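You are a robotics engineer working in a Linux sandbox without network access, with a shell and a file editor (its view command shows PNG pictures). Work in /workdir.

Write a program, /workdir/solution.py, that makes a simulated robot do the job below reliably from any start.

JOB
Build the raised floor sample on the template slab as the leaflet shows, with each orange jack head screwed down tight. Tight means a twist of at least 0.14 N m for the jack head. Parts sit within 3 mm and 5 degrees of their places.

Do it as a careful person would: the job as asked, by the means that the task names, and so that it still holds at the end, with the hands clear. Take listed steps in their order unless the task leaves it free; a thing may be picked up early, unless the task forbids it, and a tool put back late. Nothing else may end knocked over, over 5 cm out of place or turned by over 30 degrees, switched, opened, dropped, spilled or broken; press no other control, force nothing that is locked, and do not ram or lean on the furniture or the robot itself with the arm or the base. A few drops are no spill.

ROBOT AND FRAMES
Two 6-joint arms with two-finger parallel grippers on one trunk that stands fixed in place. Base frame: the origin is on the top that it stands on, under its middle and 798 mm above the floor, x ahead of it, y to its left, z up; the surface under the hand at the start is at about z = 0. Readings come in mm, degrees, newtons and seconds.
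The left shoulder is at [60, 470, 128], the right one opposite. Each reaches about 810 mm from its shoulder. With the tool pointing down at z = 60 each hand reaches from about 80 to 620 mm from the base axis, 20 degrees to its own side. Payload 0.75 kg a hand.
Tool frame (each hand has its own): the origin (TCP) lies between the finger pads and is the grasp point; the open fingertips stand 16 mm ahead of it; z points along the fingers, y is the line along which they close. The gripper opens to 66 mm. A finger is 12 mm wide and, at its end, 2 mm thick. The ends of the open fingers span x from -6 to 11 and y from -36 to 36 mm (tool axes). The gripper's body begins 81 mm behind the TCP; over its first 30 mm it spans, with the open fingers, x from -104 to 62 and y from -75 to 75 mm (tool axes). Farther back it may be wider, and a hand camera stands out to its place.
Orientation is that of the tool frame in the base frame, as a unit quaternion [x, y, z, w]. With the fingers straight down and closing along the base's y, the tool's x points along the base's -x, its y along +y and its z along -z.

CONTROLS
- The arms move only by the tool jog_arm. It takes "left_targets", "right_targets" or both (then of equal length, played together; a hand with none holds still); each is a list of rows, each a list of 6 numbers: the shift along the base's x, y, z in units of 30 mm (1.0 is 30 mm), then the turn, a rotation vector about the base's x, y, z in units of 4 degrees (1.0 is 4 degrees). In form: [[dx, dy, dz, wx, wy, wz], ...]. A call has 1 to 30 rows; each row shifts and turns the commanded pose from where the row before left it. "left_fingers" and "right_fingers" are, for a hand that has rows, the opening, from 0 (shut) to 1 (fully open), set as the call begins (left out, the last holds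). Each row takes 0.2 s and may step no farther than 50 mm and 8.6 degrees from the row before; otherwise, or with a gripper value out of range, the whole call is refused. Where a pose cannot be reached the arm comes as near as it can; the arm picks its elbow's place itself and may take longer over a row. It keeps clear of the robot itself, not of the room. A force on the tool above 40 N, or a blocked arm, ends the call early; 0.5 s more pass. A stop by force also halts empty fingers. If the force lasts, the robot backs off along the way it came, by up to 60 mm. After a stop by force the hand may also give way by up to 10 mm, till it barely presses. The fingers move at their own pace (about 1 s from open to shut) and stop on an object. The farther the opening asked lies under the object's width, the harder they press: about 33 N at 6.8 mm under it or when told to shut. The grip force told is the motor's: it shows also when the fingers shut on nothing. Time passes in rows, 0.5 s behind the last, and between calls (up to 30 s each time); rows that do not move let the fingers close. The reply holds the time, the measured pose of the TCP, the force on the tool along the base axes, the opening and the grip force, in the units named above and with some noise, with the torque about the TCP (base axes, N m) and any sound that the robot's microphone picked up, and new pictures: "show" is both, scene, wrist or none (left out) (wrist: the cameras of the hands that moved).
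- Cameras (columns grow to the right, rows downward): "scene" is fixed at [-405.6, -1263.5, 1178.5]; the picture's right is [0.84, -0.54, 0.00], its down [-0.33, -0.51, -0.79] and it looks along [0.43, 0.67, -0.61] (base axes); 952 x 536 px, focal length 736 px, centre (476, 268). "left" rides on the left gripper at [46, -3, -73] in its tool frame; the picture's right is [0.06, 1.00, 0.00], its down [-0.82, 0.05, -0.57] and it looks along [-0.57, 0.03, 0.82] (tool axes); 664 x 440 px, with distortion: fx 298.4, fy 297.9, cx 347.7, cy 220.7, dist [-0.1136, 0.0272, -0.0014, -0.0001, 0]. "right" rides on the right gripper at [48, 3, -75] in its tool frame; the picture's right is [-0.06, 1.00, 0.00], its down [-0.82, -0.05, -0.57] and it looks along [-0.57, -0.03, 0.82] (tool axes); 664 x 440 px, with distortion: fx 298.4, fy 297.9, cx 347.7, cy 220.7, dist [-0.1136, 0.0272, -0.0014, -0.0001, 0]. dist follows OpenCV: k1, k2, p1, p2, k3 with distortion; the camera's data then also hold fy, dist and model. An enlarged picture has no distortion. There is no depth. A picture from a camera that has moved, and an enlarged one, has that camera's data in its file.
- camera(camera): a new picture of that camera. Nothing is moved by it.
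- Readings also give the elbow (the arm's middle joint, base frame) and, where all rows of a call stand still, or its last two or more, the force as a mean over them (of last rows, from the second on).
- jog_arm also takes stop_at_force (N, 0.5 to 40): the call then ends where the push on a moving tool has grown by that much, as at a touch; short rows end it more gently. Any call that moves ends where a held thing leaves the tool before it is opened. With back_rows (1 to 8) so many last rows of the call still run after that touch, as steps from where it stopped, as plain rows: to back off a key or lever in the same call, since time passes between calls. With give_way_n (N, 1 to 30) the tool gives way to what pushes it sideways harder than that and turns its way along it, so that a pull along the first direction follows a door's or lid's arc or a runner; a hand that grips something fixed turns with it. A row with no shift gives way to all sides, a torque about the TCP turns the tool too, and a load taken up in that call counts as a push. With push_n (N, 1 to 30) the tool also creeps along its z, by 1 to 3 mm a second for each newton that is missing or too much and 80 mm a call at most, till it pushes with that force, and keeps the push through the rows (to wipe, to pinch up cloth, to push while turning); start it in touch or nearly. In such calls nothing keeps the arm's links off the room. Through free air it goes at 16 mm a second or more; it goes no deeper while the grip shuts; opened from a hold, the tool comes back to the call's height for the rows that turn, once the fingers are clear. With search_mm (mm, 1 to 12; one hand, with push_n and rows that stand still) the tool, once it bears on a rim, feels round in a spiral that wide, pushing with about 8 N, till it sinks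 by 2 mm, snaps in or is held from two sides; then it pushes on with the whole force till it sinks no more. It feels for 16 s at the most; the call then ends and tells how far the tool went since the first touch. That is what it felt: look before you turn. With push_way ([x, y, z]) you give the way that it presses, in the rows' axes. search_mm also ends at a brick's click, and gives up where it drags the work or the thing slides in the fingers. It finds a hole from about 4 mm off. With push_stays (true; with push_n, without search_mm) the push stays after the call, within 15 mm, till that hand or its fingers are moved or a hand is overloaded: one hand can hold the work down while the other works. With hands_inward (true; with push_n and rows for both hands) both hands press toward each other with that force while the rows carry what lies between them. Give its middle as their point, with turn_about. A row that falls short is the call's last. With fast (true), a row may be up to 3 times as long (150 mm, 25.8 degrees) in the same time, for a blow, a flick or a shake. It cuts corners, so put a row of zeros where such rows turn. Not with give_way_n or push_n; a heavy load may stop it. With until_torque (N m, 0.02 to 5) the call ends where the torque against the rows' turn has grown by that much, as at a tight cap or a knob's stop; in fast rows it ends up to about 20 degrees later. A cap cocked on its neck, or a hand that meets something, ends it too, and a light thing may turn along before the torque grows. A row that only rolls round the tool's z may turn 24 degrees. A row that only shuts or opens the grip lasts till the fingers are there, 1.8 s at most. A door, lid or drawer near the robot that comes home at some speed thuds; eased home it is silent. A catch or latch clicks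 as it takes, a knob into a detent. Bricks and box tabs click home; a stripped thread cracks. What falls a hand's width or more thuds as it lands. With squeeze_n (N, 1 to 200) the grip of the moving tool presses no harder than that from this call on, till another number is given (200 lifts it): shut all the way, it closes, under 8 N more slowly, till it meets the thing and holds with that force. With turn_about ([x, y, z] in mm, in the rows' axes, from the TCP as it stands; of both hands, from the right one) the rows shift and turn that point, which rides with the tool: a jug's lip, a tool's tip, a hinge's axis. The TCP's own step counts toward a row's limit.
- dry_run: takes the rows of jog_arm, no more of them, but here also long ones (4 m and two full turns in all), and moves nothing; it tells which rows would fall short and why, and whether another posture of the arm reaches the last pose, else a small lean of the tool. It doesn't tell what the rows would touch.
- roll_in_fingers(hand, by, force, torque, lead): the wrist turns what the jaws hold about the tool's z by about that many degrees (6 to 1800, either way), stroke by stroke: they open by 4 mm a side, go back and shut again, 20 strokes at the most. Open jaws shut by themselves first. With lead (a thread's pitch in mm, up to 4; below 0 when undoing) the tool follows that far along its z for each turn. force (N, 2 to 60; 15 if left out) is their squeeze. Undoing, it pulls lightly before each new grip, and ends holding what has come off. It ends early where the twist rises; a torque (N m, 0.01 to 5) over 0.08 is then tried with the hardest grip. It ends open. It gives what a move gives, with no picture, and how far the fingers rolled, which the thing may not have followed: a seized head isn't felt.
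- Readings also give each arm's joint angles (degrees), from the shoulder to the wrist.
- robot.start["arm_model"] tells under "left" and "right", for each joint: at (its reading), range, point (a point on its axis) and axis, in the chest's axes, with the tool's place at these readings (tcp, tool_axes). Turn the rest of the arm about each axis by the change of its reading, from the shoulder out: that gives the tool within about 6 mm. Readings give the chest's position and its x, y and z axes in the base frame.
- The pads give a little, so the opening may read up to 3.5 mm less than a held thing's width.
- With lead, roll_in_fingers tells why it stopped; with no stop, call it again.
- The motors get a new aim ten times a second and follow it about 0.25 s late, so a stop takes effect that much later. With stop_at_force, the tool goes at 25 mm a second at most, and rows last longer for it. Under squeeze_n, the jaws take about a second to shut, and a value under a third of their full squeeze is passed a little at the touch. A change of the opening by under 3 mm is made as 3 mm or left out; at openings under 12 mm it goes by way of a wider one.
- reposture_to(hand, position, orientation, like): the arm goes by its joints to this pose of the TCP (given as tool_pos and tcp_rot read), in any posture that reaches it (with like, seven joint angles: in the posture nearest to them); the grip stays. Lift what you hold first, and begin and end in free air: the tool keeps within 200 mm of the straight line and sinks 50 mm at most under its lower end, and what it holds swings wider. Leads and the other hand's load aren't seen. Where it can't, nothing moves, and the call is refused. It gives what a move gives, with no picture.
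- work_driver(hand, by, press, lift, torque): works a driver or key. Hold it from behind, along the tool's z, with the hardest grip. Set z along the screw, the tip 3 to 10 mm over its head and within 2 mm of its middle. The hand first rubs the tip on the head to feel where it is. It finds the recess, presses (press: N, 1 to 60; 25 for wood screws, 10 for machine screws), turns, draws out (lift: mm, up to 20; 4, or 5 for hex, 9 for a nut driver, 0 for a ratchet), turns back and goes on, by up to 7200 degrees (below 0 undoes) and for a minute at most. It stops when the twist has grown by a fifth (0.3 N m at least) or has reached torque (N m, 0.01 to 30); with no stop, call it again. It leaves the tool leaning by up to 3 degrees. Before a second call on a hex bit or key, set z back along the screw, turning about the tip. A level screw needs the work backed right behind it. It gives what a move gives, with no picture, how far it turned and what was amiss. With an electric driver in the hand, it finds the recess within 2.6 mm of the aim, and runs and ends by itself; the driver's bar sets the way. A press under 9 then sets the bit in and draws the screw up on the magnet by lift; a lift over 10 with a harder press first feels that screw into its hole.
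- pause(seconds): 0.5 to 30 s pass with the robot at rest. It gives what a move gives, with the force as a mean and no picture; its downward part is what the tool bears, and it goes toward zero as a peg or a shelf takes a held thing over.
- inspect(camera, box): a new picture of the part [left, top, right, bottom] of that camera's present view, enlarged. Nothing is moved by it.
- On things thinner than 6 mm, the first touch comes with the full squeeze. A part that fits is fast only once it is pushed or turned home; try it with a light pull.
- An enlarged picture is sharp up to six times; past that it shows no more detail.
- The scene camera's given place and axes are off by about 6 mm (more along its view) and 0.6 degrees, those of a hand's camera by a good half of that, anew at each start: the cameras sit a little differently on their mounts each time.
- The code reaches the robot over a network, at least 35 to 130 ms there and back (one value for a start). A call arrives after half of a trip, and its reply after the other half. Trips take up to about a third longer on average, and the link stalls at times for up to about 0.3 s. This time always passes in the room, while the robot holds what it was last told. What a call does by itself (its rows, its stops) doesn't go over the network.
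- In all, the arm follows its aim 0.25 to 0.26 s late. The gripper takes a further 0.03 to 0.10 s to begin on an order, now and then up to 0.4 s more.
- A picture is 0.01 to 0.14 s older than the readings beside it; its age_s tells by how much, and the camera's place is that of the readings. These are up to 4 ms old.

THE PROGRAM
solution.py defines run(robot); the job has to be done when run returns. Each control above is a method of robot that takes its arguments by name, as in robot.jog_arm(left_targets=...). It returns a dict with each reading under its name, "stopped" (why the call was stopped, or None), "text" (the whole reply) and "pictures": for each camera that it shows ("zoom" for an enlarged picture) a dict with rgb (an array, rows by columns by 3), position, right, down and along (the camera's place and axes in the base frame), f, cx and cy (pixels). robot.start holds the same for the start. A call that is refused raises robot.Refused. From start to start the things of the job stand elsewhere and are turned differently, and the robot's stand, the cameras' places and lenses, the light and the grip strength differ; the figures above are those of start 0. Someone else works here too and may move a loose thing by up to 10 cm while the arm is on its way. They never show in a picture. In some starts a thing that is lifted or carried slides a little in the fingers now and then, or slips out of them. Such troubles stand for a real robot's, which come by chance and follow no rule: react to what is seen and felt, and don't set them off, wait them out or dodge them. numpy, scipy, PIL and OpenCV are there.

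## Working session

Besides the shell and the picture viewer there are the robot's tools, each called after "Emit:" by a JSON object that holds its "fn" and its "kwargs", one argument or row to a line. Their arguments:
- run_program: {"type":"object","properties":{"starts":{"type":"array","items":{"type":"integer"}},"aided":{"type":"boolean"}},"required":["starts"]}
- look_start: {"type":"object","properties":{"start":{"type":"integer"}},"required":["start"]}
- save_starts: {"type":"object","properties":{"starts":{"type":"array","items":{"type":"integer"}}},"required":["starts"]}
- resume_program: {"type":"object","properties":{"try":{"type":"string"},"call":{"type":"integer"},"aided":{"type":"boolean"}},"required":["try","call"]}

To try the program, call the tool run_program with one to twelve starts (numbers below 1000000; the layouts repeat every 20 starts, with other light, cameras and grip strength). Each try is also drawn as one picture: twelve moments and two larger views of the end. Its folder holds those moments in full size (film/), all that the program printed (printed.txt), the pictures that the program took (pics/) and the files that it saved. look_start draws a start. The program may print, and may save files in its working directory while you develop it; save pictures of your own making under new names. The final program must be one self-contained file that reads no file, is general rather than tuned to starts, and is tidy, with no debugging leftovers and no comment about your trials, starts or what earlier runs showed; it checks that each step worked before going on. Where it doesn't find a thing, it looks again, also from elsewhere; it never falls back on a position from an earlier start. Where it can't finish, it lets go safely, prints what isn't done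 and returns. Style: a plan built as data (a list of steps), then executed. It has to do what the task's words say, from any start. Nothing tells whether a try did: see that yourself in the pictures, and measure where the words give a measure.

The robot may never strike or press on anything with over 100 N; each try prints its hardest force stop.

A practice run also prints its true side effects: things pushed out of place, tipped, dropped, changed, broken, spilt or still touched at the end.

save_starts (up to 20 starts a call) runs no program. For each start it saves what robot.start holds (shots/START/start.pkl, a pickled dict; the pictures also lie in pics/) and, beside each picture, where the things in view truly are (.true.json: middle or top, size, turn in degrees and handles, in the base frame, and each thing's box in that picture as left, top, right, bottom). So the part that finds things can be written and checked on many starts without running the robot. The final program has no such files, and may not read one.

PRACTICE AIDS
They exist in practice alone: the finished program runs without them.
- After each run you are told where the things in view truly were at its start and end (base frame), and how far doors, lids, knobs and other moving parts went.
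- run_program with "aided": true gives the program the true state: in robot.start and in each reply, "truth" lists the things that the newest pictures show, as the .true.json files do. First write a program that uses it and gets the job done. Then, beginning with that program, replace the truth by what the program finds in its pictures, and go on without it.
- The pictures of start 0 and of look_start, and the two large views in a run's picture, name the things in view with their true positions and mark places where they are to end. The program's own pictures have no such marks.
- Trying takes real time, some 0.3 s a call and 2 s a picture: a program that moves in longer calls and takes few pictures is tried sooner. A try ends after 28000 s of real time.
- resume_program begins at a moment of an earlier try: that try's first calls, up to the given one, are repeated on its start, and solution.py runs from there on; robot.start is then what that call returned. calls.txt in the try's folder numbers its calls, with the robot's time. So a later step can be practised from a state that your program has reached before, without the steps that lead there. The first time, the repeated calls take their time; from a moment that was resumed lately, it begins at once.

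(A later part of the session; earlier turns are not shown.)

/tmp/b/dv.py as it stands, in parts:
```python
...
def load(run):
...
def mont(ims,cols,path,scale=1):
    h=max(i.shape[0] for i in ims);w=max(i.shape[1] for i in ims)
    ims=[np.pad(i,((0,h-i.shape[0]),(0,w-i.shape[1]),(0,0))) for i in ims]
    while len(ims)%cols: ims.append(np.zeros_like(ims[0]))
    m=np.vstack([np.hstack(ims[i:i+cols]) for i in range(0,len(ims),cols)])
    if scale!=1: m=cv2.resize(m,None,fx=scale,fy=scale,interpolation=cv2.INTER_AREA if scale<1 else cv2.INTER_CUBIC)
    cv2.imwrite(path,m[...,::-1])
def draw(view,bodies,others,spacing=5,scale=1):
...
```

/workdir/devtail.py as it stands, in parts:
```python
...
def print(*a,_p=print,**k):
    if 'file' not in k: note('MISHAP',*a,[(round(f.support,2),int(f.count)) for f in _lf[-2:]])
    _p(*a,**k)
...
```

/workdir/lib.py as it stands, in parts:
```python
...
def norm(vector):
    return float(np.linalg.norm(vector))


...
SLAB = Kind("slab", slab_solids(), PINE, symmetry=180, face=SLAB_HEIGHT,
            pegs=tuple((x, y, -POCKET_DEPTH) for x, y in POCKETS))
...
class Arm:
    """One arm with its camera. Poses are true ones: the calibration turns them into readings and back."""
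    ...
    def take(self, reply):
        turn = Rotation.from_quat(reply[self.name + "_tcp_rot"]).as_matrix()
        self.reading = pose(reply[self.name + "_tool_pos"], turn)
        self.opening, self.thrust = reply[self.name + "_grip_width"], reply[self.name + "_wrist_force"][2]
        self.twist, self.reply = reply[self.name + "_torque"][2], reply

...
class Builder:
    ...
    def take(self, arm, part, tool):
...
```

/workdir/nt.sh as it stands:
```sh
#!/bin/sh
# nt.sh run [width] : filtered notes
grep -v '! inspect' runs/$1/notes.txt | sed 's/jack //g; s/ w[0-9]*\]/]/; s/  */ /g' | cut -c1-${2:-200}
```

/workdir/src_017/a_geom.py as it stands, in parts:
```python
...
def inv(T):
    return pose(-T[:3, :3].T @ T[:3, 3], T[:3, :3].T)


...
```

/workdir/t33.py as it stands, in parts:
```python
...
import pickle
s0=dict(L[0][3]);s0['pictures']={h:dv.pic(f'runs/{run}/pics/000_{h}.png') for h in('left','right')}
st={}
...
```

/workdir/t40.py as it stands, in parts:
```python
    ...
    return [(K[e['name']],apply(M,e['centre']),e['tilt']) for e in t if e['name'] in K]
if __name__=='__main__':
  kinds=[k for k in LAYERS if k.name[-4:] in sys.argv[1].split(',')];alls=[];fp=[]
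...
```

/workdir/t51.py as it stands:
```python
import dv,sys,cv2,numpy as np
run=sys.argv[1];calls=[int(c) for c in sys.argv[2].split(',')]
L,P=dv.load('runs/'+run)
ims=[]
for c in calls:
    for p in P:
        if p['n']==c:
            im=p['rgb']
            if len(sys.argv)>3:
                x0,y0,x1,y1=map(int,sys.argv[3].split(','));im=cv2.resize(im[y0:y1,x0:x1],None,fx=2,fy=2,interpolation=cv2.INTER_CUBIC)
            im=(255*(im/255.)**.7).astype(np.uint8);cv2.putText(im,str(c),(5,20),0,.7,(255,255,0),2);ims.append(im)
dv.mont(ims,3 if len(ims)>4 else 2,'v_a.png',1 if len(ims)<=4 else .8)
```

Emit:
{"fn": "run_program", "kwargs": {
  "starts": [113,117,112,107,100,103,110,111,114,118,102,105]
}}

```text
start 113: the program ran to its end; ended at 1656 s after 1131 calls; force stops 0; side effects: none; picture: runs/019_start113/film.png
truly, at the start (base frame, mm): jack foot middle [436.0, 359.0, 20.0], turned -169.0 degrees; jack foot middle [415.0, -415.0, 29.0], turned -90.0 degrees; jack foot middle [323.0, 226.0, 29.0], turned -99.0 degrees; jack foot middle [284.0, -466.0, 29.0], turned -126.0 degrees; pine batten middle [350.0, -325.0, 31.0], turned 0.0 degrees; drilled floorboard middle [530.0, -240.0, 17.0], turned 0.0 degrees; pine batten middle [350.0, 65.0, 31.0], turned 0.0 degrees; drilled floorboard middle [530.0, -20.0, 17.0], turned 0.0 degrees; jack head middle [527.0, 223.0, 35.0], turned -156.0 degrees; jack head middle [490.0, -471.0, 35.0], turned 95.0 degrees; jack head middle [293.0, 322.0, 26.0], turned -138.0 degrees; jack head middle [339.0, -558.0, 35.0], turned -137.0 degrees; template slab middle [345.0, -130.0, 22.0], turned -90.0 degrees; teal work board middle [495.0, -130.0, 5.0], turned -90.0 degrees; leaflet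 middle [684.0, -130.0, 142.0], turned -90.0 degrees
truly, at the end (base frame, mm): jack foot middle [285.0, -35.0, 49.0], turned -180.0 degrees; jack foot middle [375.0, -286.0, 46.0], turned 0.0 degrees; jack foot middle [402.0, 38.0, 58.0], turned -38.0 degrees; jack foot middle [405.0, -35.0, 49.0], turned 0.0 degrees; pine batten middle [350.0, -325.0, 31.0], turned 0.0 degrees; drilled floorboard middle [530.0, -240.0, 17.0], turned 0.0 degrees; pine batten middle [350.0, 65.0, 31.0], turned 0.0 degrees; drilled floorboard middle [530.0, -20.0, 17.0], turned 0.0 degrees; jack head middle [527.0, 223.0, 35.0], turned -156.0 degrees; jack head middle [490.0, -471.0, 35.0], turned 95.0 degrees; jack head middle [293.0, 322.0, 26.0], turned -138.0 degrees; jack head middle [339.0, -558.0, 35.0], turned -137.0 degrees; template slab middle [345.0, -130.0, 22.0], turned -90.0 degrees
forced drop
forced drop
a jack foot isn't where it was
the jack foot doesn't go into its seat
the jack foot doesn't go into its seat
the jack foot doesn't go into its seat
the jack foot doesn't go into its seat
the jack foot doesn't go into its seat
forced drop
a jack foot isn't where it was
no jack foot is found
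no jack foot is found
no jack foot is found
no jack foot is found
no jack foot is found
no jack foot is found
no jack foot is found
Not done: set jack foot at (60, -95); set jack foot at (-60, -95); set jack head at (60, -95); screw jack head at (60, -95); set jack head at (-60, -95); screw jack head at (-60, -95); set jack head at (60, 95); screw jack head at (60, 95); set jack head at (-60, 95); screw jack head at (-60, 95); set batten at (60, 0); set batten at (-60, 0); set floorboard at (0, 28.5); set floorboard at (0, -28.5); check floorboard at (0, 28.5)

start 117: the program ran to its end; ended at 985 s after 551 calls; force stops 0; side effects: none; picture: runs/019_start117/film.png
truly, at the start (base frame, mm): jack foot middle [299.0, 354.0, 20.0], turned -43.0 degrees; jack foot middle [494.0, -523.0, 29.0], turned 107.0 degrees; jack foot middle [531.0, 356.0, 20.0], turned 101.0 degrees; jack foot middle [428.0, -423.0, 29.0], turned -157.0 degrees; pine batten middle [350.0, -325.0, 31.0], turned 0.0 degrees; drilled floorboard middle [531.0, -268.0, 17.0], turned 169.0 degrees; pine batten middle [350.0, 65.0, 31.0], turned 0.0 degrees; drilled floorboard middle [530.0, -20.0, 17.0], turned 0.0 degrees; jack head middle [507.0, 260.0, 35.0], turned -44.0 degrees; jack head middle [288.0, -398.0, 35.0], turned -39.0 degrees; jack head middle [336.0, 175.0, 35.0], turned -108.0 degrees; jack head middle [333.0, -532.0, 35.0], turned 36.0 degrees; template slab middle [345.0, -130.0, 22.0], turned -90.0 degrees; teal work board middle [495.0, -130.0, 5.0], turned -90.0 degrees; leaflet middle [684.0, -130.0, 142.0], turned -90.0 degrees
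truly, at the end (base frame, mm): jack foot middle [302.0, 127.0, 42.0], turned -26.0 degrees; jack foot middle [405.0, -225.0, 49.0], turned -180.0 degrees; jack foot middle [405.0, -35.0, 49.0], turned 90.0 degrees; jack foot middle [285.0, -35.0, 49.0], turned 180.0 degrees; pine batten middle [350.0, -325.0, 31.0], turned 0.0 degrees; drilled floorboard middle [531.0, -268.0, 17.0], turned 169.0 degrees; pine batten middle [350.0, 65.0, 31.0], turned 0.0 degrees; drilled floorboard middle [530.0, -20.0, 17.0], turned 0.0 degrees; jack head middle [507.0, 260.0, 35.0], turned -44.0 degrees; jack head middle [288.0, -398.0, 35.0], turned -39.0 degrees; jack head middle [337.0, 176.0, 35.0], turned -106.0 degrees; jack head middle [333.0, -532.0, 35.0], turned 36.0 degrees; template slab middle [345.0, -130.0, 22.0], turned -90.0 degrees
forced drop
a jack foot isn't where it was
no jack foot is found
no jack foot is found
no jack foot is found
no jack foot is found
no jack foot is found
no jack foot is found
no jack foot is found
no jack foot is found
no jack foot is found
Not done: set jack foot at (-60, -95); set jack head at (60, -95); screw jack head at (60, -95); set jack head at (-60, -95); screw jack head at (-60, -95); set jack head at (60, 95); screw jack head at (60, 95); set jack head at (-60, 95); screw jack head at (-60, 95); set batten at (60, 0); set batten at (-60, 0); set floorboard at (0, 28.5); set floorboard at (0, -28.5); check floorboard at (0, 28.5)

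start 112: the program ran to its end; ended at 2017 s after 994 calls; force stops 0; side effects: rf board1 is still touched; picture: runs/019_start112/film.png
truly, at the start (base frame, mm): jack foot middle [490.0, 193.0, 29.0], turned 179.0 degrees; jack foot middle [418.0, -406.0, 29.0], turned 31.0 degrees; jack foot middle [530.0, 276.0, 29.0], turned -1.0 degrees; jack foot middle [266.0, -403.0, 29.0], turned -149.0 degrees; pine batten middle [350.0, -275.0, 31.0], turned 0.0 degrees; drilled floorboard middle [530.0, -190.0, 17.0], turned 0.0 degrees; pine batten middle [350.0, 115.0, 31.0], turned 0.0 degrees; drilled floorboard middle [530.0, 30.0, 17.0], turned 0.0 degrees; jack head middle [444.0, 300.0, 35.0], turned -15.0 degrees; jack head middle [523.0, -439.0, 35.0], turned -92.0 degrees; jack head middle [323.0, 323.0, 35.0], turned 64.0 degrees; jack head middle [279.0, -509.0, 35.0], turned 76.0 degrees; template slab middle [345.0, -80.0, 22.0], turned -90.0 degrees; teal work board middle [495.0, -80.0, 5.0], turned -90.0 degrees; leaflet middle [684.0, -80.0, 142.0], turned -90.0 degrees
truly, at the end (base frame, mm): jack foot middle [284.0, 16.0, 49.0], turned 180.0 degrees; jack foot middle [403.0, -175.0, 49.0], turned 89.0 degrees; jack foot middle [404.0, 15.0, 49.0], turned -91.0 degrees; jack foot middle [284.0, -174.0, 49.0], turned -90.0 degrees; pine batten middle [404.0, -80.0, 106.0], turned 90.0 degrees; drilled floorboard middle [344.0, -52.0, 121.0], turned -91.0 degrees; pine batten middle [285.0, -79.0, 106.0], turned -90.0 degrees; drilled floorboard middle [206.0, 48.0, 38.0], turned 175.0 degrees; jack head middle [284.0, -174.0, 75.0], turned -2.0 degrees; jack head middle [284.0, 16.0, 75.0], turned 123.0 degrees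; template slab middle [344.0, -79.0, 22.0], turned -90.0 degrees; teal work board middle [495.0, -80.0, 5.0], turned -90.0 degrees
forced drop
forced drop
forced drop
forced drop
solution.py:552: RuntimeWarning: invalid value encountered in divide
  return np.dstack([0.7 * slope / np.linalg.norm(slope, axis=2).sum(), 0.3 * mask / mask.sum()]).astype(np.float32)
forced drop
forced drop
a floorboard isn't where it was
a floorboard isn't where it was
no floorboard is found
 is not a: return _jog(a,steps,opening,**k)
                                                                                         ~~~~^^^^^^^^^^^^^^^^^^^^^
  File "solution.py", line 1737, in g
    r=f(*a,**k)
  File "solution.py", line 787, in jog
    self.take(self.robot.jog_arm(**{self.name + "_targets": (some / ROW_UNITS).tolist()}, **options))
              ~~~~~~~~~~~~~~~~~~^^^^^^^^^^^^^^^^^^^^^^^^^^^^^^^^^^^^^^^^^^^^^^^^^^^^^^^^^^^^^^^^^^^^
  File "solution.py", line 1723, in call
    if len(LOG)>MAXCALLS or len(STOPS)>MAXSTOPS or wall.time()-T0>MAXWALL: raise Watchdog()
                                                                           ^^^^^^^^^^^^^^^^
<run_path>.Watchdog

start 107: the program ran to its end; ended at 584 s after 361 calls; force stops 0; side effects: none; picture: runs/019_start107/film.png
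truly, at the start (base frame, mm): jack foot middle [512.0, 427.0, 29.0], turned 123.0 degrees; jack foot middle [523.0, -278.0, 29.0], turned -99.0 degrees; jack foot middle [298.0, 321.0, 29.0], turned 149.0 degrees; jack foot middle [281.0, -255.0, 29.0], turned 25.0 degrees; pine batten middle [350.0, -175.0, 31.0], turned 0.0 degrees; drilled floorboard middle [530.0, -90.0, 17.0], turned 0.0 degrees; pine batten middle [350.0, 215.0, 31.0], turned 0.0 degrees; drilled floorboard middle [530.0, 130.0, 17.0], turned 0.0 degrees; jack head middle [312.0, 423.0, 35.0], turned 37.0 degrees; jack head middle [417.0, -258.0, 35.0], turned -177.0 degrees; jack head middle [496.0, 305.0, 35.0], turned -145.0 degrees; jack head middle [328.0, -403.0, 35.0], turned 123.0 degrees; template slab middle [345.0, 20.0, 22.0], turned -90.0 degrees; teal work board middle [495.0, 20.0, 5.0], turned -90.0 degrees; leaflet middle [684.0, 20.0, 142.0], turned -90.0 degrees
truly, at the end (base frame, mm): jack foot middle [512.0, 427.0, 29.0], turned 123.0 degrees; jack foot middle [523.0, -278.0, 29.0], turned -99.0 degrees; jack foot middle [298.0, 321.0, 29.0], turned 149.0 degrees; jack foot middle [281.0, -255.0, 29.0], turned 25.0 degrees; pine batten middle [350.0, -175.0, 31.0], turned 0.0 degrees; drilled floorboard middle [530.0, -90.0, 17.0], turned 0.0 degrees; pine batten middle [350.0, 215.0, 31.0], turned 0.0 degrees; drilled floorboard middle [530.0, 130.0, 17.0], turned 0.0 degrees; jack head middle [312.0, 423.0, 35.0], turned 37.0 degrees; jack head middle [417.0, -258.0, 35.0], turned -177.0 degrees; jack head middle [496.0, 305.0, 35.0], turned -145.0 degrees; jack head middle [328.0, -403.0, 35.0], turned 123.0 degrees
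the left camera didn't see the slab well enough
the left camera didn't see the slab well enough
the left camera didn't see the slab well enough
the left camera didn't see the slab well enough
the right camera didn't see the slab well enough
the left camera didn't see the slab well enough
the left camera didn't see the slab well enough
the right camera didn't see the slab well enough
the left camera didn't see the slab well enough
Not done: gauge slab; set jack foot at (60, 95); set jack foot at (-60, 95); set jack foot at (60, -95); set jack foot at (-60, -95); set jack head at (60, -95); screw jack head at (60, -95); set jack head at (-60, -95); screw jack head at (-60, -95); set jack head at (60, 95); screw jack head at (60, 95); set jack head at (-60, 95); screw jack head at (-60, 95); set batten at (60, 0); set batten at (-60, 0); set floorboard at (0, 28.5); set floorboard at (0, -28.5); check floorboard at (0, 28.5)

start 100: the program ran to its end; ended at 1519 s after 971 calls; force stops 0; side effects: rf batten1 was dropped, not set down; rf board0 was dropped, not set down; rf batten0 was dropped, not set down; picture: runs/019_start100/film.png
truly, at the start (base frame, mm): jack foot middle [501.0, 271.0, 29.0], turned -16.0 degrees; jack foot middle [371.0, -293.0, 29.0], turned 107.0 degrees; jack foot middle [328.0, 334.0, 29.0], turned 144.0 degrees; jack foot middle [309.0, -379.0, 29.0], turned 102.0 degrees; pine batten middle [350.0, -225.0, 31.0], turned 0.0 degrees; drilled floorboard middle [530.0, -140.0, 17.0], turned 0.0 degrees; pine batten middle [306.0, 175.0, 31.0], turned 168.0 degrees; drilled floorboard middle [530.0, 80.0, 17.0], turned 0.0 degrees; jack head middle [425.0, 424.0, 26.0], turned 64.0 degrees; jack head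 middle [459.0, -486.0, 25.0], turned 178.0 degrees; jack head middle [310.0, 476.0, 26.0], turned 69.0 degrees; jack head middle [493.0, -314.0, 35.0], turned 106.0 degrees; template slab middle [345.0, -30.0, 22.0], turned -90.0 degrees; teal work board middle [495.0, -30.0, 5.0], turned -90.0 degrees; leaflet middle [684.0, -30.0, 142.0], turned -90.0 degrees; spirit level middle [680.0, -565.0, 26.0], turned 0.0 degrees
truly, at the end (base frame, mm): jack foot middle [405.0, 66.0, 49.0], turned -90.0 degrees; jack foot middle [405.0, -125.0, 49.0], turned 180.0 degrees; jack foot middle [284.0, 66.0, 49.0], turned 0.0 degrees; jack foot middle [285.0, -124.0, 49.0], turned 180.0 degrees; pine batten middle [405.0, -29.0, 106.0], turned -90.0 degrees; drilled floorboard middle [344.0, -57.0, 121.0], turned -90.0 degrees; pine batten middle [284.0, -28.0, 106.0], turned 90.0 degrees; drilled floorboard middle [345.0, 1.0, 121.0], turned 90.0 degrees; jack head middle [284.0, 66.0, 75.0], turned 63.0 degrees; jack head middle [285.0, -124.0, 75.0], turned -73.0 degrees; jack head middle [405.0, 66.0, 75.0], turned 68.0 degrees
forced drop
forced drop
solution.py:552: RuntimeWarning: invalid value encountered in divide
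  return np.dstack([0.7 * slope / np.linalg.norm(slope, axis=2).sum(), 0.3 * mask / mask.sum()]).astype(np.float32)
forced drop
forced drop
forced drop
forced drop
forced drop

start 103: the program ran to its end; ended at 1546 s after 996 calls; force stops 0; side effects: none; picture: runs/019_start103/film.png
truly, at the start (base frame, mm): jack foot middle [504.0, 260.0, 29.0], turned 16.0 degrees; jack foot middle [459.0, -313.0, 29.0], turned 7.0 degrees; jack foot middle [470.0, 348.0, 29.0], turned 163.0 degrees; jack foot middle [329.0, -336.0, 29.0], turned -14.0 degrees; pine batten middle [303.0, -224.0, 31.0], turned 171.0 degrees; drilled floorboard middle [530.0, -140.0, 17.0], turned 0.0 degrees; pine batten middle [350.0, 165.0, 31.0], turned 0.0 degrees; drilled floorboard middle [530.0, 80.0, 17.0], turned 0.0 degrees; jack head middle [368.0, 279.0, 35.0], turned 111.0 degrees; jack head middle [290.0, -493.0, 25.0], turned -162.0 degrees; jack head middle [346.0, 362.0, 35.0], turned -9.0 degrees; jack head middle [495.0, -406.0, 35.0], turned -147.0 degrees; template slab middle [345.0, -30.0, 22.0], turned -90.0 degrees; teal work board middle [495.0, -30.0, 5.0], turned -90.0 degrees; leaflet middle [684.0, -30.0, 142.0], turned -90.0 degrees
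truly, at the end (base frame, mm): jack foot middle [404.0, 65.0, 49.0], turned -91.0 degrees; jack foot middle [284.0, -125.0, 49.0], turned 89.0 degrees; jack foot middle [285.0, 66.0, 49.0], turned 90.0 degrees; jack foot middle [404.0, -125.0, 49.0], turned 89.0 degrees; pine batten middle [303.0, -224.0, 31.0], turned 171.0 degrees; drilled floorboard middle [530.0, -140.0, 17.0], turned 0.0 degrees; pine batten middle [350.0, 165.0, 31.0], turned 0.0 degrees; drilled floorboard middle [530.0, 80.0, 17.0], turned 0.0 degrees; jack head middle [404.0, 65.0, 75.0], turned 21.0 degrees; jack head middle [28.0, -322.0, 25.0], turned 37.0 degrees; jack head middle [284.0, -125.0, 75.0], turned -108.0 degrees; jack head middle [404.0, -125.0, 75.0], turned 2.0 degrees
forced drop
a jack head isn't where it was
forced drop
no jack head is found
no jack head is found
no jack head is found
no jack head is found
no jack head is found
no jack head is found
no jack head is found
no jack head is found
no jack head is found
Not done: set jack head at (-60, 95); screw jack head at (-60, 95); set batten at (60, 0); set batten at (-60, 0); set floorboard at (0, 28.5); set floorboard at (0, -28.5); check floorboard at (0, 28.5)

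start 110: the program ran to its end; ended at 1141 s after 646 calls; force stops 0; side effects: none; picture: runs/019_start110/film.png
truly, at the start (base frame, mm): jack foot middle [491.0, 258.0, 29.0], turned -35.0 degrees; jack foot middle [433.0, -375.0, 29.0], turned -37.0 degrees; jack foot middle [499.0, 379.0, 29.0], turned -54.0 degrees; jack foot middle [269.0, -333.0, 29.0], turned 180.0 degrees; pine batten middle [350.0, -225.0, 31.0], turned 0.0 degrees; drilled floorboard middle [530.0, -140.0, 17.0], turned 0.0 degrees; pine batten middle [350.0, 165.0, 31.0], turned 0.0 degrees; drilled floorboard middle [530.0, 80.0, 17.0], turned 0.0 degrees; jack head middle [302.0, 272.0, 35.0], turned 39.0 degrees; jack head middle [409.0, -490.0, 25.0], turned -36.0 degrees; jack head middle [367.0, 471.0, 26.0], turned 166.0 degrees; jack head middle [291.0, -452.0, 35.0], turned 25.0 degrees; template slab middle [345.0, -30.0, 22.0], turned -90.0 degrees; teal work board middle [495.0, -30.0, 5.0], turned -90.0 degrees; spirit level middle [680.0, -565.0, 26.0], turned 0.0 degrees; leaflet middle [684.0, -30.0, 142.0], turned -90.0 degrees
truly, at the end (base frame, mm): jack foot middle [495.0, 197.0, 44.0], turned -69.0 degrees; jack foot middle [410.0, -284.0, 41.0], turned -76.0 degrees; jack foot middle [404.0, 65.0, 49.0], turned 0.0 degrees; jack foot middle [285.0, 65.0, 49.0], turned 90.0 degrees; pine batten middle [350.0, -225.0, 31.0], turned 0.0 degrees; drilled floorboard middle [530.0, -140.0, 17.0], turned 0.0 degrees; pine batten middle [350.0, 165.0, 31.0], turned 0.0 degrees; drilled floorboard middle [530.0, 80.0, 17.0], turned 0.0 degrees; jack head middle [302.0, 272.0, 35.0], turned 39.0 degrees; jack head middle [409.0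, -490.0, 25.0], turned -36.0 degrees; jack head middle [367.0, 471.0, 26.0], turned 166.0 degrees; jack head middle [291.0, -452.0, 35.0], turned 25.0 degrees
forced drop
a jack foot isn't where it was
forced drop
forced drop
a jack foot isn't where it was
no jack foot is found
no jack foot is found
no jack foot is found
no jack foot is found
no jack foot is found
no jack foot is found
no jack foot is found
a jack foot isn't where it was
no jack foot is found
Not done: set jack foot at (60, -95); set jack foot at (-60, -95); set jack head at (60, -95); screw jack head at (60, -95); set jack head at (-60, -95); screw jack head at (-60, -95); set jack head at (60, 95); screw jack head at (60, 95); set jack head at (-60, 95); screw jack head at (-60, 95); set batten at (60, 0); set batten at (-60, 0); set floorboard at (0, 28.5); set floorboard at (0, -28.5); check floorboard at (0, 28.5)

start 111: the program ran to its end; ended at 1013 s after 798 calls; force stops 0; side effects: none; picture: runs/019_start111/film.png
truly, at the start (base frame, mm): jack foot middle [370.0, 440.0, 25.0], turned 57.0 degrees; jack foot middle [480.0, -332.0, 29.0], turned 12.0 degrees; jack foot middle [529.0, 281.0, 29.0], turned 112.0 degrees; jack foot middle [306.0, -307.0, 29.0], turned 154.0 degrees; pine batten middle [350.0, -225.0, 31.0], turned 0.0 degrees; drilled floorboard middle [530.0, -140.0, 17.0], turned 0.0 degrees; pine batten middle [350.0, 165.0, 31.0], turned 0.0 degrees; drilled floorboard middle [530.0, 80.0, 17.0], turned 0.0 degrees; jack head middle [492.0, 396.0, 35.0], turned 20.0 degrees; jack head middle [450.0, -447.0, 35.0], turned 65.0 degrees; jack head middle [293.0, 298.0, 35.0], turned 81.0 degrees; jack head middle [330.0, -451.0, 35.0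], turned 60.0 degrees; template slab middle [345.0, -30.0, 22.0], turned -90.0 degrees; teal work board middle [495.0, -30.0, 5.0], turned -90.0 degrees; leaflet middle [684.0, -30.0, 142.0], turned -90.0 degrees
truly, at the end (base frame, mm): jack foot middle [406.0, 64.0, 49.0], turned 90.0 degrees; jack foot middle [286.0, -126.0, 49.0], turned 90.0 degrees; jack foot middle [285.0, 65.0, 49.0], turned 0.0 degrees; jack foot middle [405.0, -126.0, 49.0], turned 179.0 degrees; pine batten middle [350.0, -232.0, 31.0], turned 3.0 degrees; drilled floorboard middle [530.0, -140.0, 17.0], turned 0.0 degrees; pine batten middle [350.0, 165.0, 31.0], turned 0.0 degrees; drilled floorboard middle [530.0, 80.0, 17.0], turned 0.0 degrees; jack head middle [492.0, 396.0, 35.0], turned 20.0 degrees; jack head middle [405.0, -126.0, 75.0], turned -177.0 degrees; jack head middle [293.0, 298.0, 35.0], turned 81.0 degrees; jack head middle [432.0, -84.0, 60.0], turned 159.0 degrees
forced drop
forced drop
the right arm stopped: stopped in row 5 (right hand): the held thing left the tool; the commanded pose is now the measured one
the jack head doesn't go into its seat
the jack head doesn't sit in its place
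the jack head has shifted in the fingers
the jack head isn't down tight
the fingers missed the jack head
the jack head isn't seen in its place
the jack head isn't seen in its place
the jack head isn't seen in its place
the jack head isn't seen in its place
the jack head isn't seen in its place
the jack head isn't seen in its place
the jack head isn't seen in its place
Not done: screw jack head at (-60, -95); set jack head at (60, 95); screw jack head at (60, 95); set jack head at (-60, 95); screw jack head at (-60, 95); set batten at (60, 0); set batten at (-60, 0); set floorboard at (0, 28.5); set floorboard at (0, -28.5); check floorboard at (0, 28.5)

start 114: the program ran to its end; ended at 1937 s after 839 calls; force stops 0; side effects: none; picture: runs/019_start114/film.png
truly, at the start (base frame, mm): jack foot middle [530.0, 310.0, 29.0], turned 104.0 degrees; jack foot middle [550.0, -320.0, 29.0], turned -138.0 degrees; jack foot middle [285.0, 255.0, 29.0], turned -90.0 degrees; jack foot middle [316.0, -368.0, 29.0], turned 150.0 degrees; pine batten middle [350.0, -225.0, 31.0], turned 0.0 degrees; drilled floorboard middle [530.0, -140.0, 17.0], turned 0.0 degrees; pine batten middle [350.0, 165.0, 31.0], turned 0.0 degrees; drilled floorboard middle [530.0, 80.0, 17.0], turned 0.0 degrees; jack head middle [406.0, 395.0, 35.0], turned -78.0 degrees; jack head middle [423.0, -446.0, 35.0], turned -4.0 degrees; jack head middle [370.0, 250.0, 35.0], turned 117.0 degrees; jack head middle [325.0, -499.0, 25.0], turned -104.0 degrees; template slab middle [345.0, -30.0, 22.0], turned -90.0 degrees; teal work board middle [495.0, -30.0, 5.0], turned -90.0 degrees; leaflet middle [684.0, -30.0, 142.0], turned -90.0 degrees
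truly, at the end (base frame, mm): jack foot middle [404.0, 65.0, 49.0], turned 180.0 degrees; jack foot middle [284.0, -125.0, 49.0], turned -91.0 degrees; jack foot middle [283.0, 65.0, 49.0], turned -90.0 degrees; jack foot middle [404.0, -124.0, 49.0], turned -90.0 degrees; pine batten middle [405.0, -29.0, 106.0], turned -90.0 degrees; drilled floorboard middle [530.0, -140.0, 17.0], turned 0.0 degrees; pine batten middle [338.0, 73.0, 57.0], turned -79.0 degrees; drilled floorboard middle [530.0, 80.0, 17.0], turned 0.0 degrees; jack head middle [404.0, 65.0, 75.0], turned -170.0 degrees; jack head middle [404.0, -124.0, 75.0], turned 84.0 degrees; jack head middle [283.0, 65.0, 75.0], turned 85.0 degrees; jack head middle [284.0, -125.0, 75.0], turned 49.0 degrees; template slab middle [344.0, -30.0, 22.0], turned -90.0 degrees; teal work board middle [495.0, -30.0, 5.0], turned -90.0 degrees
forced drop
forced drop
solution.py:552: RuntimeWarning: invalid value encountered in divide
  return np.dstack([0.7 * slope / np.linalg.norm(slope, axis=2).sum(), 0.3 * mask / mask.sum()]).astype(np.float32)
forced drop
a batten isn't where it was
no batten is found
no batten is found
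oose(kind, place)
  File "solution.py", line 1461, in choose
    self.survey(self.surveys.pop(0))
    ~~~~~~~~~~~^^^^^^^^^^^^^^^^^^^^^
  File "solution.py", line 1737, in g
    r=f(*a,**k)
  File "solution.py", line 1426, in survey
    view = arm.look()
  File "solution.py", line 893, in look
    return self.view_of(self.robot.inspect(camera=self.name, box=box)["pictures"]["zoom"])
                        ~~~~~~~~~~~~~~~~~~^^^^^^^^^^^^^^^^^^^^^^^^^^^
  File "solution.py", line 1723, in call
    if len(LOG)>MAXCALLS or len(STOPS)>MAXSTOPS or wall.time()-T0>MAXWALL: raise Watchdog()
                                                                           ^^^^^^^^^^^^^^^^
<run_path>.Watchdog

start 118: the program ran to its end; ended at 1366 s after 836 calls; force stops 0; side effects: none; picture: runs/019_start118/film.png
truly, at the start (base frame, mm): jack foot middle [463.0, 261.0, 29.0], turned -114.0 degrees; jack foot middle [499.0, -315.0, 29.0], turned 124.0 degrees; jack foot middle [363.0, 254.0, 29.0], turned -125.0 degrees; jack foot middle [500.0, -413.0, 29.0], turned -1.0 degrees; pine batten middle [350.0, -225.0, 31.0], turned 0.0 degrees; drilled floorboard middle [530.0, -140.0, 17.0], turned 0.0 degrees; pine batten middle [350.0, 165.0, 31.0], turned 0.0 degrees; drilled floorboard middle [530.0, 80.0, 17.0], turned 0.0 degrees; jack head middle [375.0, 427.0, 25.0], turned 16.0 degrees; jack head middle [297.0, -343.0, 35.0], turned 131.0 degrees; jack head middle [449.0, 387.0, 35.0], turned -6.0 degrees; jack head middle [297.0, -440.0, 35.0], turned -171.0 degrees; template slab middle [345.0, -30.0, 22.0], turned -90.0 degrees; teal work board middle [495.0, -30.0, 5.0], turned -90.0 degrees; leaflet middle [684.0, -30.0, 142.0],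 turned -90.0 degrees
truly, at the end (base frame, mm): jack foot middle [404.0, 66.0, 49.0], turned 179.0 degrees; jack foot middle [404.0, -125.0, 49.0], turned 180.0 degrees; jack foot middle [284.0, 65.0, 49.0], turned 90.0 degrees; jack foot middle [283.0, -124.0, 49.0], turned 90.0 degrees; pine batten middle [348.0, -143.0, 53.0], turned 84.0 degrees; drilled floorboard middle [530.0, -140.0, 17.0], turned 0.0 degrees; pine batten middle [350.0, 165.0, 31.0], turned 0.0 degrees; drilled floorboard middle [530.0, 80.0, 17.0], turned 0.0 degrees; jack head middle [284.0, 65.0, 75.0], turned -98.0 degrees; jack head middle [404.0, -125.0, 75.0], turned -139.0 degrees; jack head middle [404.0, 66.0, 75.0], turned -98.0 degrees; jack head middle [283.0, -124.0, 75.0], turned 84.0 degrees
forced drop
forced drop
the jack head doesn't sit in its place
forced drop
no hand can take the batten
no hand can take the batten
no hand can take the batten
no hand can take the batten
no hand can take the batten
no hand can take the batten
no hand can take the batten
no hand can take the batten
Not done: set batten at (60, 0); set batten at (-60, 0); set floorboard at (0, 28.5); set floorboard at (0, -28.5); check floorboard at (0, 28.5)

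start 102: the program ran to its end; ended at 1174 s after 679 calls; force stops 0; side effects: none; picture: runs/019_start102/film.png
truly, at the start (base frame, mm): jack foot middle [377.0, 240.0, 29.0], turned -52.0 degrees; jack foot middle [395.0, -367.0, 29.0], turned -179.0 degrees; jack foot middle [386.0, 331.0, 29.0], turned 101.0 degrees; jack foot middle [524.0, -315.0, 29.0], turned 153.0 degrees; pine batten middle [350.0, -225.0, 31.0], turned 0.0 degrees; drilled floorboard middle [530.0, -140.0, 17.0], turned 0.0 degrees; pine batten middle [350.0, 165.0, 31.0], turned 0.0 degrees; drilled floorboard middle [527.0, 165.0, 17.0], turned 7.0 degrees; jack head middle [513.0, 338.0, 35.0], turned -93.0 degrees; jack head middle [489.0, -457.0, 35.0], turned -89.0 degrees; jack head middle [282.0, 371.0, 35.0], turned 136.0 degrees; jack head middle [316.0, -371.0, 35.0], turned 169.0 degrees; template slab middle [345.0, -30.0, 22.0], turned -90.0 degrees; teal work board middle [495.0, -30.0, 5.0], turned -90.0 degrees; leaflet middle [684.0, -30.0, 142.0], turned -90.0 degrees
truly, at the end (base frame, mm): jack foot middle [378.0, 239.0, 29.0], turned -52.0 degrees; jack foot middle [284.0, 65.0, 49.0], turned 90.0 degrees; jack foot middle [405.0, 190.0, 64.0], turned 72.0 degrees; jack foot middle [405.0, 65.0, 49.0], turned 90.0 degrees; pine batten middle [350.0, -225.0, 31.0], turned 0.0 degrees; drilled floorboard middle [530.0, -140.0, 17.0], turned 0.0 degrees; pine batten middle [350.0, 165.0, 31.0], turned 0.0 degrees; drilled floorboard middle [527.0, 165.0, 17.0], turned 7.0 degrees; jack head middle [513.0, 338.0, 35.0], turned -93.0 degrees; jack head middle [489.0, -457.0, 35.0], turned -89.0 degrees; jack head middle [282.0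, 370.0, 35.0], turned 136.0 degrees; jack head middle [316.0, -371.0, 35.0], turned 169.0 degrees
forced drop
a jack foot isn't where it was
a jack foot isn't where it was
no jack foot is found
a jack foot isn't where it was
no jack foot is found
the fingers met something
the fingers met something
the fingers met something
the fingers met something
the fingers met something
the fingers met something
Not done: set jack foot at (60, -95); set jack foot at (-60, -95); set jack head at (60, -95); screw jack head at (60, -95); set jack head at (-60, -95); screw jack head at (-60, -95); set jack head at (60, 95); screw jack head at (60, 95); set jack head at (-60, 95); screw jack head at (-60, 95); set batten at (60, 0); set batten at (-60, 0); set floorboard at (0, 28.5); set floorboard at (0, -28.5); check floorboard at (0, 28.5)

start 105: the program ran to its end; ended at 1472 s after 863 calls; force stops 0; side effects: none; picture: runs/019_start105/film.png
truly, at the start (base frame, mm): jack foot middle [379.0, 471.0, 20.0], turned -108.0 degrees; jack foot middle [445.0, -454.0, 29.0], turned -102.0 degrees; jack foot middle [537.0, 260.0, 29.0], turned 108.0 degrees; jack foot middle [305.0, -429.0, 29.0], turned -97.0 degrees; pine batten middle [302.0, -230.0, 31.0], turned 7.0 degrees; drilled floorboard middle [530.0, -140.0, 17.0], turned 0.0 degrees; pine batten middle [350.0, 165.0, 31.0], turned 0.0 degrees; drilled floorboard middle [530.0, 80.0, 17.0], turned 0.0 degrees; jack head middle [405.0, 278.0, 35.0], turned -107.0 degrees; jack head middle [288.0, -327.0, 35.0], turned 63.0 degrees; jack head middle [519.0, 346.0, 35.0], turned -12.0 degrees; jack head middle [553.0, -320.0, 35.0], turned -142.0 degrees; template slab middle [345.0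, -30.0, 22.0], turned -90.0 degrees; teal work board middle [495.0, -30.0, 5.0], turned -90.0 degrees; leaflet middle [684.0, -30.0, 142.0], turned -90.0 degrees
truly, at the end (base frame, mm): jack foot middle [404.0, 66.0, 49.0], turned 180.0 degrees; jack foot middle [405.0, -124.0, 49.0], turned 0.0 degrees; jack foot middle [285.0, 66.0, 49.0], turned 0.0 degrees; jack foot middle [285.0, -124.0, 49.0], turned 0.0 degrees; pine batten middle [404.0, -28.0, 106.0], turned 90.0 degrees; drilled floorboard middle [344.0, -57.0, 121.0], turned 90.0 degrees; pine batten middle [285.0, -28.0, 106.0], turned -90.0 degrees; drilled floorboard middle [345.0, 1.0, 121.0], turned 90.0 degrees; jack head middle [285.0, 66.0, 75.0], turned -140.0 degrees; jack head middle [405.0, -124.0, 75.0], turned -135.0 degrees; jack head middle [404.0, 66.0, 75.0], turned -105.0 degrees; jack head middle [285.0, -124.0, 75.0], turned -166.0 degrees
forced drop
forced drop
forced drop
a floorboard isn't where it was
solution.py:552: RuntimeWarning: invalid value encountered in divide
  return np.dstack([0.7 * slope / np.linalg.norm(slope, axis=2).sum(), 0.3 * mask / mask.sum()]).astype(np.float32)
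```

```bash
cd /workdir; ./nt.sh 019_start107 160 | grep -v 'refit\|^\[[0-9]* t[0-9]*\] slab [a-z]* 0.[0-3]' | head -64; python3 t51.py 019_start107 3,6,9,12,27,30
```

```text
[0 t0] STEP 0 gauge slab
[4 t5] slab right 0.65 76
[7 t11] slab right 0.66 169
[10 t16] slab right 0.68 71
[13 t22] slab right 0.67 121
[16 t26] slab right 0.68 95
[19 t29] slab right 0.62 104
[22 t33] slab right 0.6 107
[22 t33] fingers [(0.63, -0.3, -2.5, -1.4), (0.76, -0.3, -2.4, -1.3), (0.64, -0.3, -2.5, -1.2), (0.5, -0.2, -2.5, -1.3), (0.47, -0.3, -2.4, -1.3), (0.6, -0.3, -
[26 t40] slab left 0.71 87
[26 t40] slab left 0.74 75
[29 t48] slab left 0.65 158
[32 t53] slab left 0.66 75
[35 t59] slab left 0.59 77
[38 t64] slab left 0.7 112
[41 t66] slab left 0.6 111
[44 t70] slab left 0.62 113
[44 t70] fingers [(0.61, -0.7, -1.5, 1.7), (0.75, -0.7, -1.5, 1.7), (0.65, -0.7, -1.5, 1.8), (0.46, -0.7, -1.5, 1.7), (0.42, -0.7, -1.5, 1.7), (0.57, -0.7, -1.5
[44 t70] MISHAP the left camera didn't see the slab well enough [(0.42, 35), (0.57, 49)]
[49 t78] slab right 0.67 71
[52 t84] slab right 0.65 170
[55 t89] slab right 0.68 70
[58 t95] slab right 0.68 125
[61 t100] slab right 0.71 101
[64 t102] slab right 0.58 85
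[67 t106] slab right 0.61 114
[67 t106] fingers [(0.6, -0.3, -2.5, -1.3), (0.72, -0.3, -2.4, -1.3), (0.63, -0.3, -2.5, -1.2), (0.49, -0.2, -2.5, -1.4), (0.47, -0.3, -2.4, -1.3), (0.6, -0.3, 
[71 t113] slab left 0.68 74
[71 t113] slab left 0.68 74
[74 t120] slab left 0.62 155
[77 t125] slab left 0.61 74
[80 t132] slab left 0.61 76
[83 t136] slab left 0.65 105
[86 t138] slab left 0.54 103
[89 t142] slab left 0.6 110
[89 t142] fingers [(0.67, -0.7, -1.5, 1.7), (0.76, -0.7, -1.5, 1.7), (0.62, -0.7, -1.5, 1.7), (0.46, -0.7, -1.5, 1.7), (0.48, -0.7, -1.5, 1.7), (0.62, -0.7, -1.
[89 t142] MISHAP the left camera didn't see the slab well enough [(0.48, 40), (0.62, 51)]
[94 t152] slab right 0.67 76
[97 t158] slab right 0.66 173
[100 t163] slab right 0.69 72
[103 t169] slab right 0.68 123
[106 t174] slab right 0.72 110
[109 t176] slab right 0.58 86
[112 t180] slab right 0.62 124
[112 t180] fingers [(0.61, -0.3, -2.5, -1.3), (0.74, -0.3, -2.4, -1.3), (0.62, -0.3, -2.5, -1.2), (0.52, -0.2, -2.5, -1.3), (0.47, -0.3, -2.4, -1.3), (0.61, -0.
[116 t188] slab left 0.74 88
[116 t188] slab left 0.75 76
[116 t188] slab left 0.43 16
[119 t198] slab left 0.64 165
[122 t203] slab left 0.66 84
[125 t210] slab left 0.66 96
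[128 t214] slab left 0.67 110
[131 t216] slab left 0.63 118
[134 t220] slab left 0.6 108
[134 t220] fingers [(0.61, -0.7, -1.5, 1.7), (0.79, -0.7, -1.5, 1.7), (0.64, -0.7, -1.5, 1.8), (0.46, -0.7, -1.5, 1.7), (0.47, -0.7, -1.5, 1.7), (0.58, -0.8, -1
[134 t220] MISHAP the left camera didn't see the slab well enough [(0.47, 39), (0.58, 48)]
[139 t229] slab right 0.65 77
[142 t234] slab right 0.67 173
[145 t239] slab right 0.66 71
[148 t246] slab right 0.68 122
[151 t250] slab right 0.72 109
[154 t253] slab right 0.63 117
[157 t257] slab right 0.62 118
[157 t257] fingers [(0.6, -0.3, -2.4, -1.3), (0.75, -0.3, -2.4, -1.3), (0.64, -0.3, -2.5, -1.2), (0.5, -0.2, -2.5, -1.4), (0.47, -0.3, -2.4, -1.3), (0.62, -0.3,
```

```bash
cd /workdir && cat > t67.py <<'E'
# replay the gauge of a run offline
import sys;from t40 import *
def replay(run,show=None,n1=45,verbose=True):
    L,P=dv.load('runs/'+run)
    class R: pass
    r=R();r.start=dict(L[0][3]);r.start['pictures']={h:dv.pic(f'runs/{run}/pics/000_{h}.png') for h in('left','right')}
    r.start=pickle.load(open('shots/%s/start.pkl'%run.split('start')[1],'rb')) if show=='x' else r.start
    return L,P,r
if __name__=='__main__':
    run=sys.argv[1];L,P,r=replay(run)
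    print([(p['n'],p['cam'][0]) for p in P[:34]]);print(L[0][1],L[0][2].keys())
E
python3 t67.py 019_start107; ls shots | tr '\n' ' '; cat runs/019_start107/pics/000_left.json
```

```text
[(3, 'r'), (4, 'r'), (6, 'r'), (7, 'r'), (9, 'r'), (10, 'r'), (12, 'r'), (13, 'r'), (15, 'r'), (16, 'r'), (18, 'r'), (19, 'r'), (21, 'r'), (22, 'r'), (25, 'l'), (26, 'l'), (28, 'l'), (29, 'l'), (31, 'l'), (32, 'l'), (34, 'l'), (35, 'l'), (37, 'l'), (38, 'l'), (40, 'l'), (41, 'l'), (43, 'l'), (44, 'l'), (48, 'r'), (49, 'r'), (51, 'r'), (52, 'r'), (54, 'r'), (55, 'r')]
jog_arm dict_keys(['left_targets', 'left_fingers'])
0 1 10 11 12 13 14 15 16 17 18 19 2 3 4 5 6 7 8 9 {"position": [310.5, 210.4, 302.4], "right": [-0.0564, 0.9984, 0.0104], "down": [0.8217, 0.0405, 0.5685], "along": [0.5672, 0.0407, -0.8226], "f": 298.4, "cx": 347.7, "cy": 220.7, "fy": 297.9, "dist": [-0.1136, 0.0272, -0.0014, -0.0001, 0], "model": "radial", "age_s": 0.026}
```

Emit:
{"fn": "save_starts", "kwargs": {
  "starts": [107]
}}

```text
shots/107: start.pkl, pics/000_scene.true.json, pics/000_right.true.json, pics/000_left.true.json
```

```bash
cd /workdir && cat > t67.py <<'E'
# replay the gauge of a run offline
import sys;from t40 import *
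class Replay:
    class Refused(Exception): pass
    def __init__(s,run):
        s.L,s.P=dv.load('runs/'+run);s.i=0
        s.start=dict(s.L[0][3]);s.start['pictures']={h:dv.pic(f'runs/{run}/pics/000_{h}.png') for h in('left','right')}
    def inspect(s,**k):
        p=s.P[s.i];s.i+=1;return dict(pictures={'zoom':p})
def gauge(run,ims=None):
    r=Replay(run);b=Builder(r)
    for a in b.arms:
        p=r.start['pictures'][a.name]
        first=[l for l in r.L if l[1]=='jog_arm' and a.name+'_targets' not in l[2]][0][3]   # a reply before this arm has moved?
    st=pickle.load(open('shots/%s/start.pkl'%run.split('start')[1],'rb'));r.start=st;b=Builder(r)
    def travel(arm,*_): arm.take(r.P[r.i]['read'])
    b.travel=travel
    f=Arm.sight_slab
    def ss(a,v,slab,o,d):
        s,found=f(a,v,slab,o,d)
        if ims is not None: T=v.T;v.T=slab@inv(s.slab);ims.append(dv.draw(v,[(SLAB.solids,slab)],o));v.T=T
        return s,found
    Arm.sight_slab=ss
    try: b.gauge(None)
    except Mishap as e: print(e)
    Arm.sight_slab=f
    return b
if __name__=='__main__':
    ls=lib.least_squares
    def spy(f,x,**k):
        r=ls(f,x,**k);m=r.fun[18:];n=len(m)//6;print(np.linalg.norm(m[:6*n].reshape(-1,6),axis=1).round(1),m[6*n:].round(1),r.x[[0,1,2,3,4,5,12,13,14]].round(1));return r
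    lib.least_squares=spy
    ims=[];b=gauge(sys.argv[1],ims);dv.mont(ims[-6:],3,'v_a.png',.8)
E
python3 t67.py 019_start107
```

```text
[0.2] [] [ 0.   0.  -0.   1.5 -1.5 -0.1 -0.  -0.2  0.9]
[0.2] [] [ 0.   0.  -0.   1.5 -1.5 -0.1 -0.  -0.2  0.9]
[0.7 0.2] [] [-0.   0.1 -0.4  1.7 -1.2 -1.7  0.  -0.7  2.1]
[0.7 0.2] [] [-0.   0.1 -0.4  1.7 -1.2 -1.7  0.  -0.7  2.1]
[0.6 0.8 2.3] [] [ 0.   0.1 -0.5  1.8 -1.1 -1.5  2.9 -1.   1.8]
[0.6 0.8 2.3] [] [ 0.   0.1 -0.5  1.8 -1.1 -1.5  2.9 -1.   1.8]
[0.6 0.5 2.6 0.7] [] [-0.   0.4 -0.7  1.7 -1.4 -1.8  2.5  0.1  1.2]
[0.6 0.5 2.6 0.8] [] [-0.   0.4 -0.7  1.7 -1.4 -1.8  2.5  0.1  1.2]
[0.8 0.7 2.5 1.1 1.8] [] [ 0.   0.4 -0.7  1.6 -1.2 -1.6  2.5 -0.2  1.2]
[0.8 0.7 2.5 1.1 1.8] [] [-0.   0.4 -0.7  1.6 -1.2 -1.6  2.5 -0.2  1.2]
[1.1 0.8 2.6 1.3 1.9 1.8] [] [-0.   0.4 -0.4  1.6 -1.5 -1.7  2.3  0.5  0.6]
[1.1 0.8 2.6 1.3 1.9 1.8] [] [-0.   0.4 -0.4  1.6 -1.5 -1.7  2.3  0.5  0.6]
[0.9 0.9 2.8 1.5 2.  1.9 1.8] [-1.1 -0.  -0. ] [ 0.   0.1 -0.3  1.6 -1.4 -1.7  2.4 -0.5  1.1]
[0.9 0.9 2.8 1.5 2.  1.9 1.8] [-1.1 -0.  -0. ] [ 0.   0.1 -0.3  1.6 -1.4 -1.7  2.4 -0.5  1.1]
[0.7] [] [-0.  -0.6 -0.5  1.7  3.9  0.6 -0.1  1.2 -5.6]
[6.  1.7] [] [ 0.  -1.5  1.1 -0.9  0.8  3.9  1.3  4.6 -2.3]
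[5.5 2.1 4.9] [] [ 0.  -0.8  1.7 -1.  -1.5  5.   7.1  9.7 -1.9]
[6.8 4.  7.8 4.8] [] [-0.  -2.2  1.6 -1.9  0.4  2.8  2.1  2.7  4.1]
[7.  6.3 8.2 6.3 4.4] [] [ 0.  -1.6  1.1 -1.1 -0.4  4.4  3.   5.9 -1.1]
[6.7 3.9 4.4 4.8] [] [ 0.  -1.9  0.8 -1.1  0.3  4.1  0.8  3.6  0.6]
[6.8 3.9 4.5 5.6 3.9] [] [ 0.  -1.7 -0.  -1.2  0.9  3.8  0.3  5.5 -2.5]
[5.3 3.9 5.4 3.4] [] [ 0.  -0.6 -0.5 -1.3  1.1  3.9 -0.2  4.7 -2.6]
[5.4 5.9 4.9 4.5 4.3] [-1.5 -2.1 -0.5] [ 0.  -0.7 -0.4 -1.2  1.3  3.6  1.7  1.3 -1.5]
[4.2 4.6 4.9 4.1] [-0.1  0.2 -0.5] [ 0.  -0.3 -0.4 -1.1  1.3  3.8  2.9  0.5 -1.9]
the left camera didn't see the slab well enough
```

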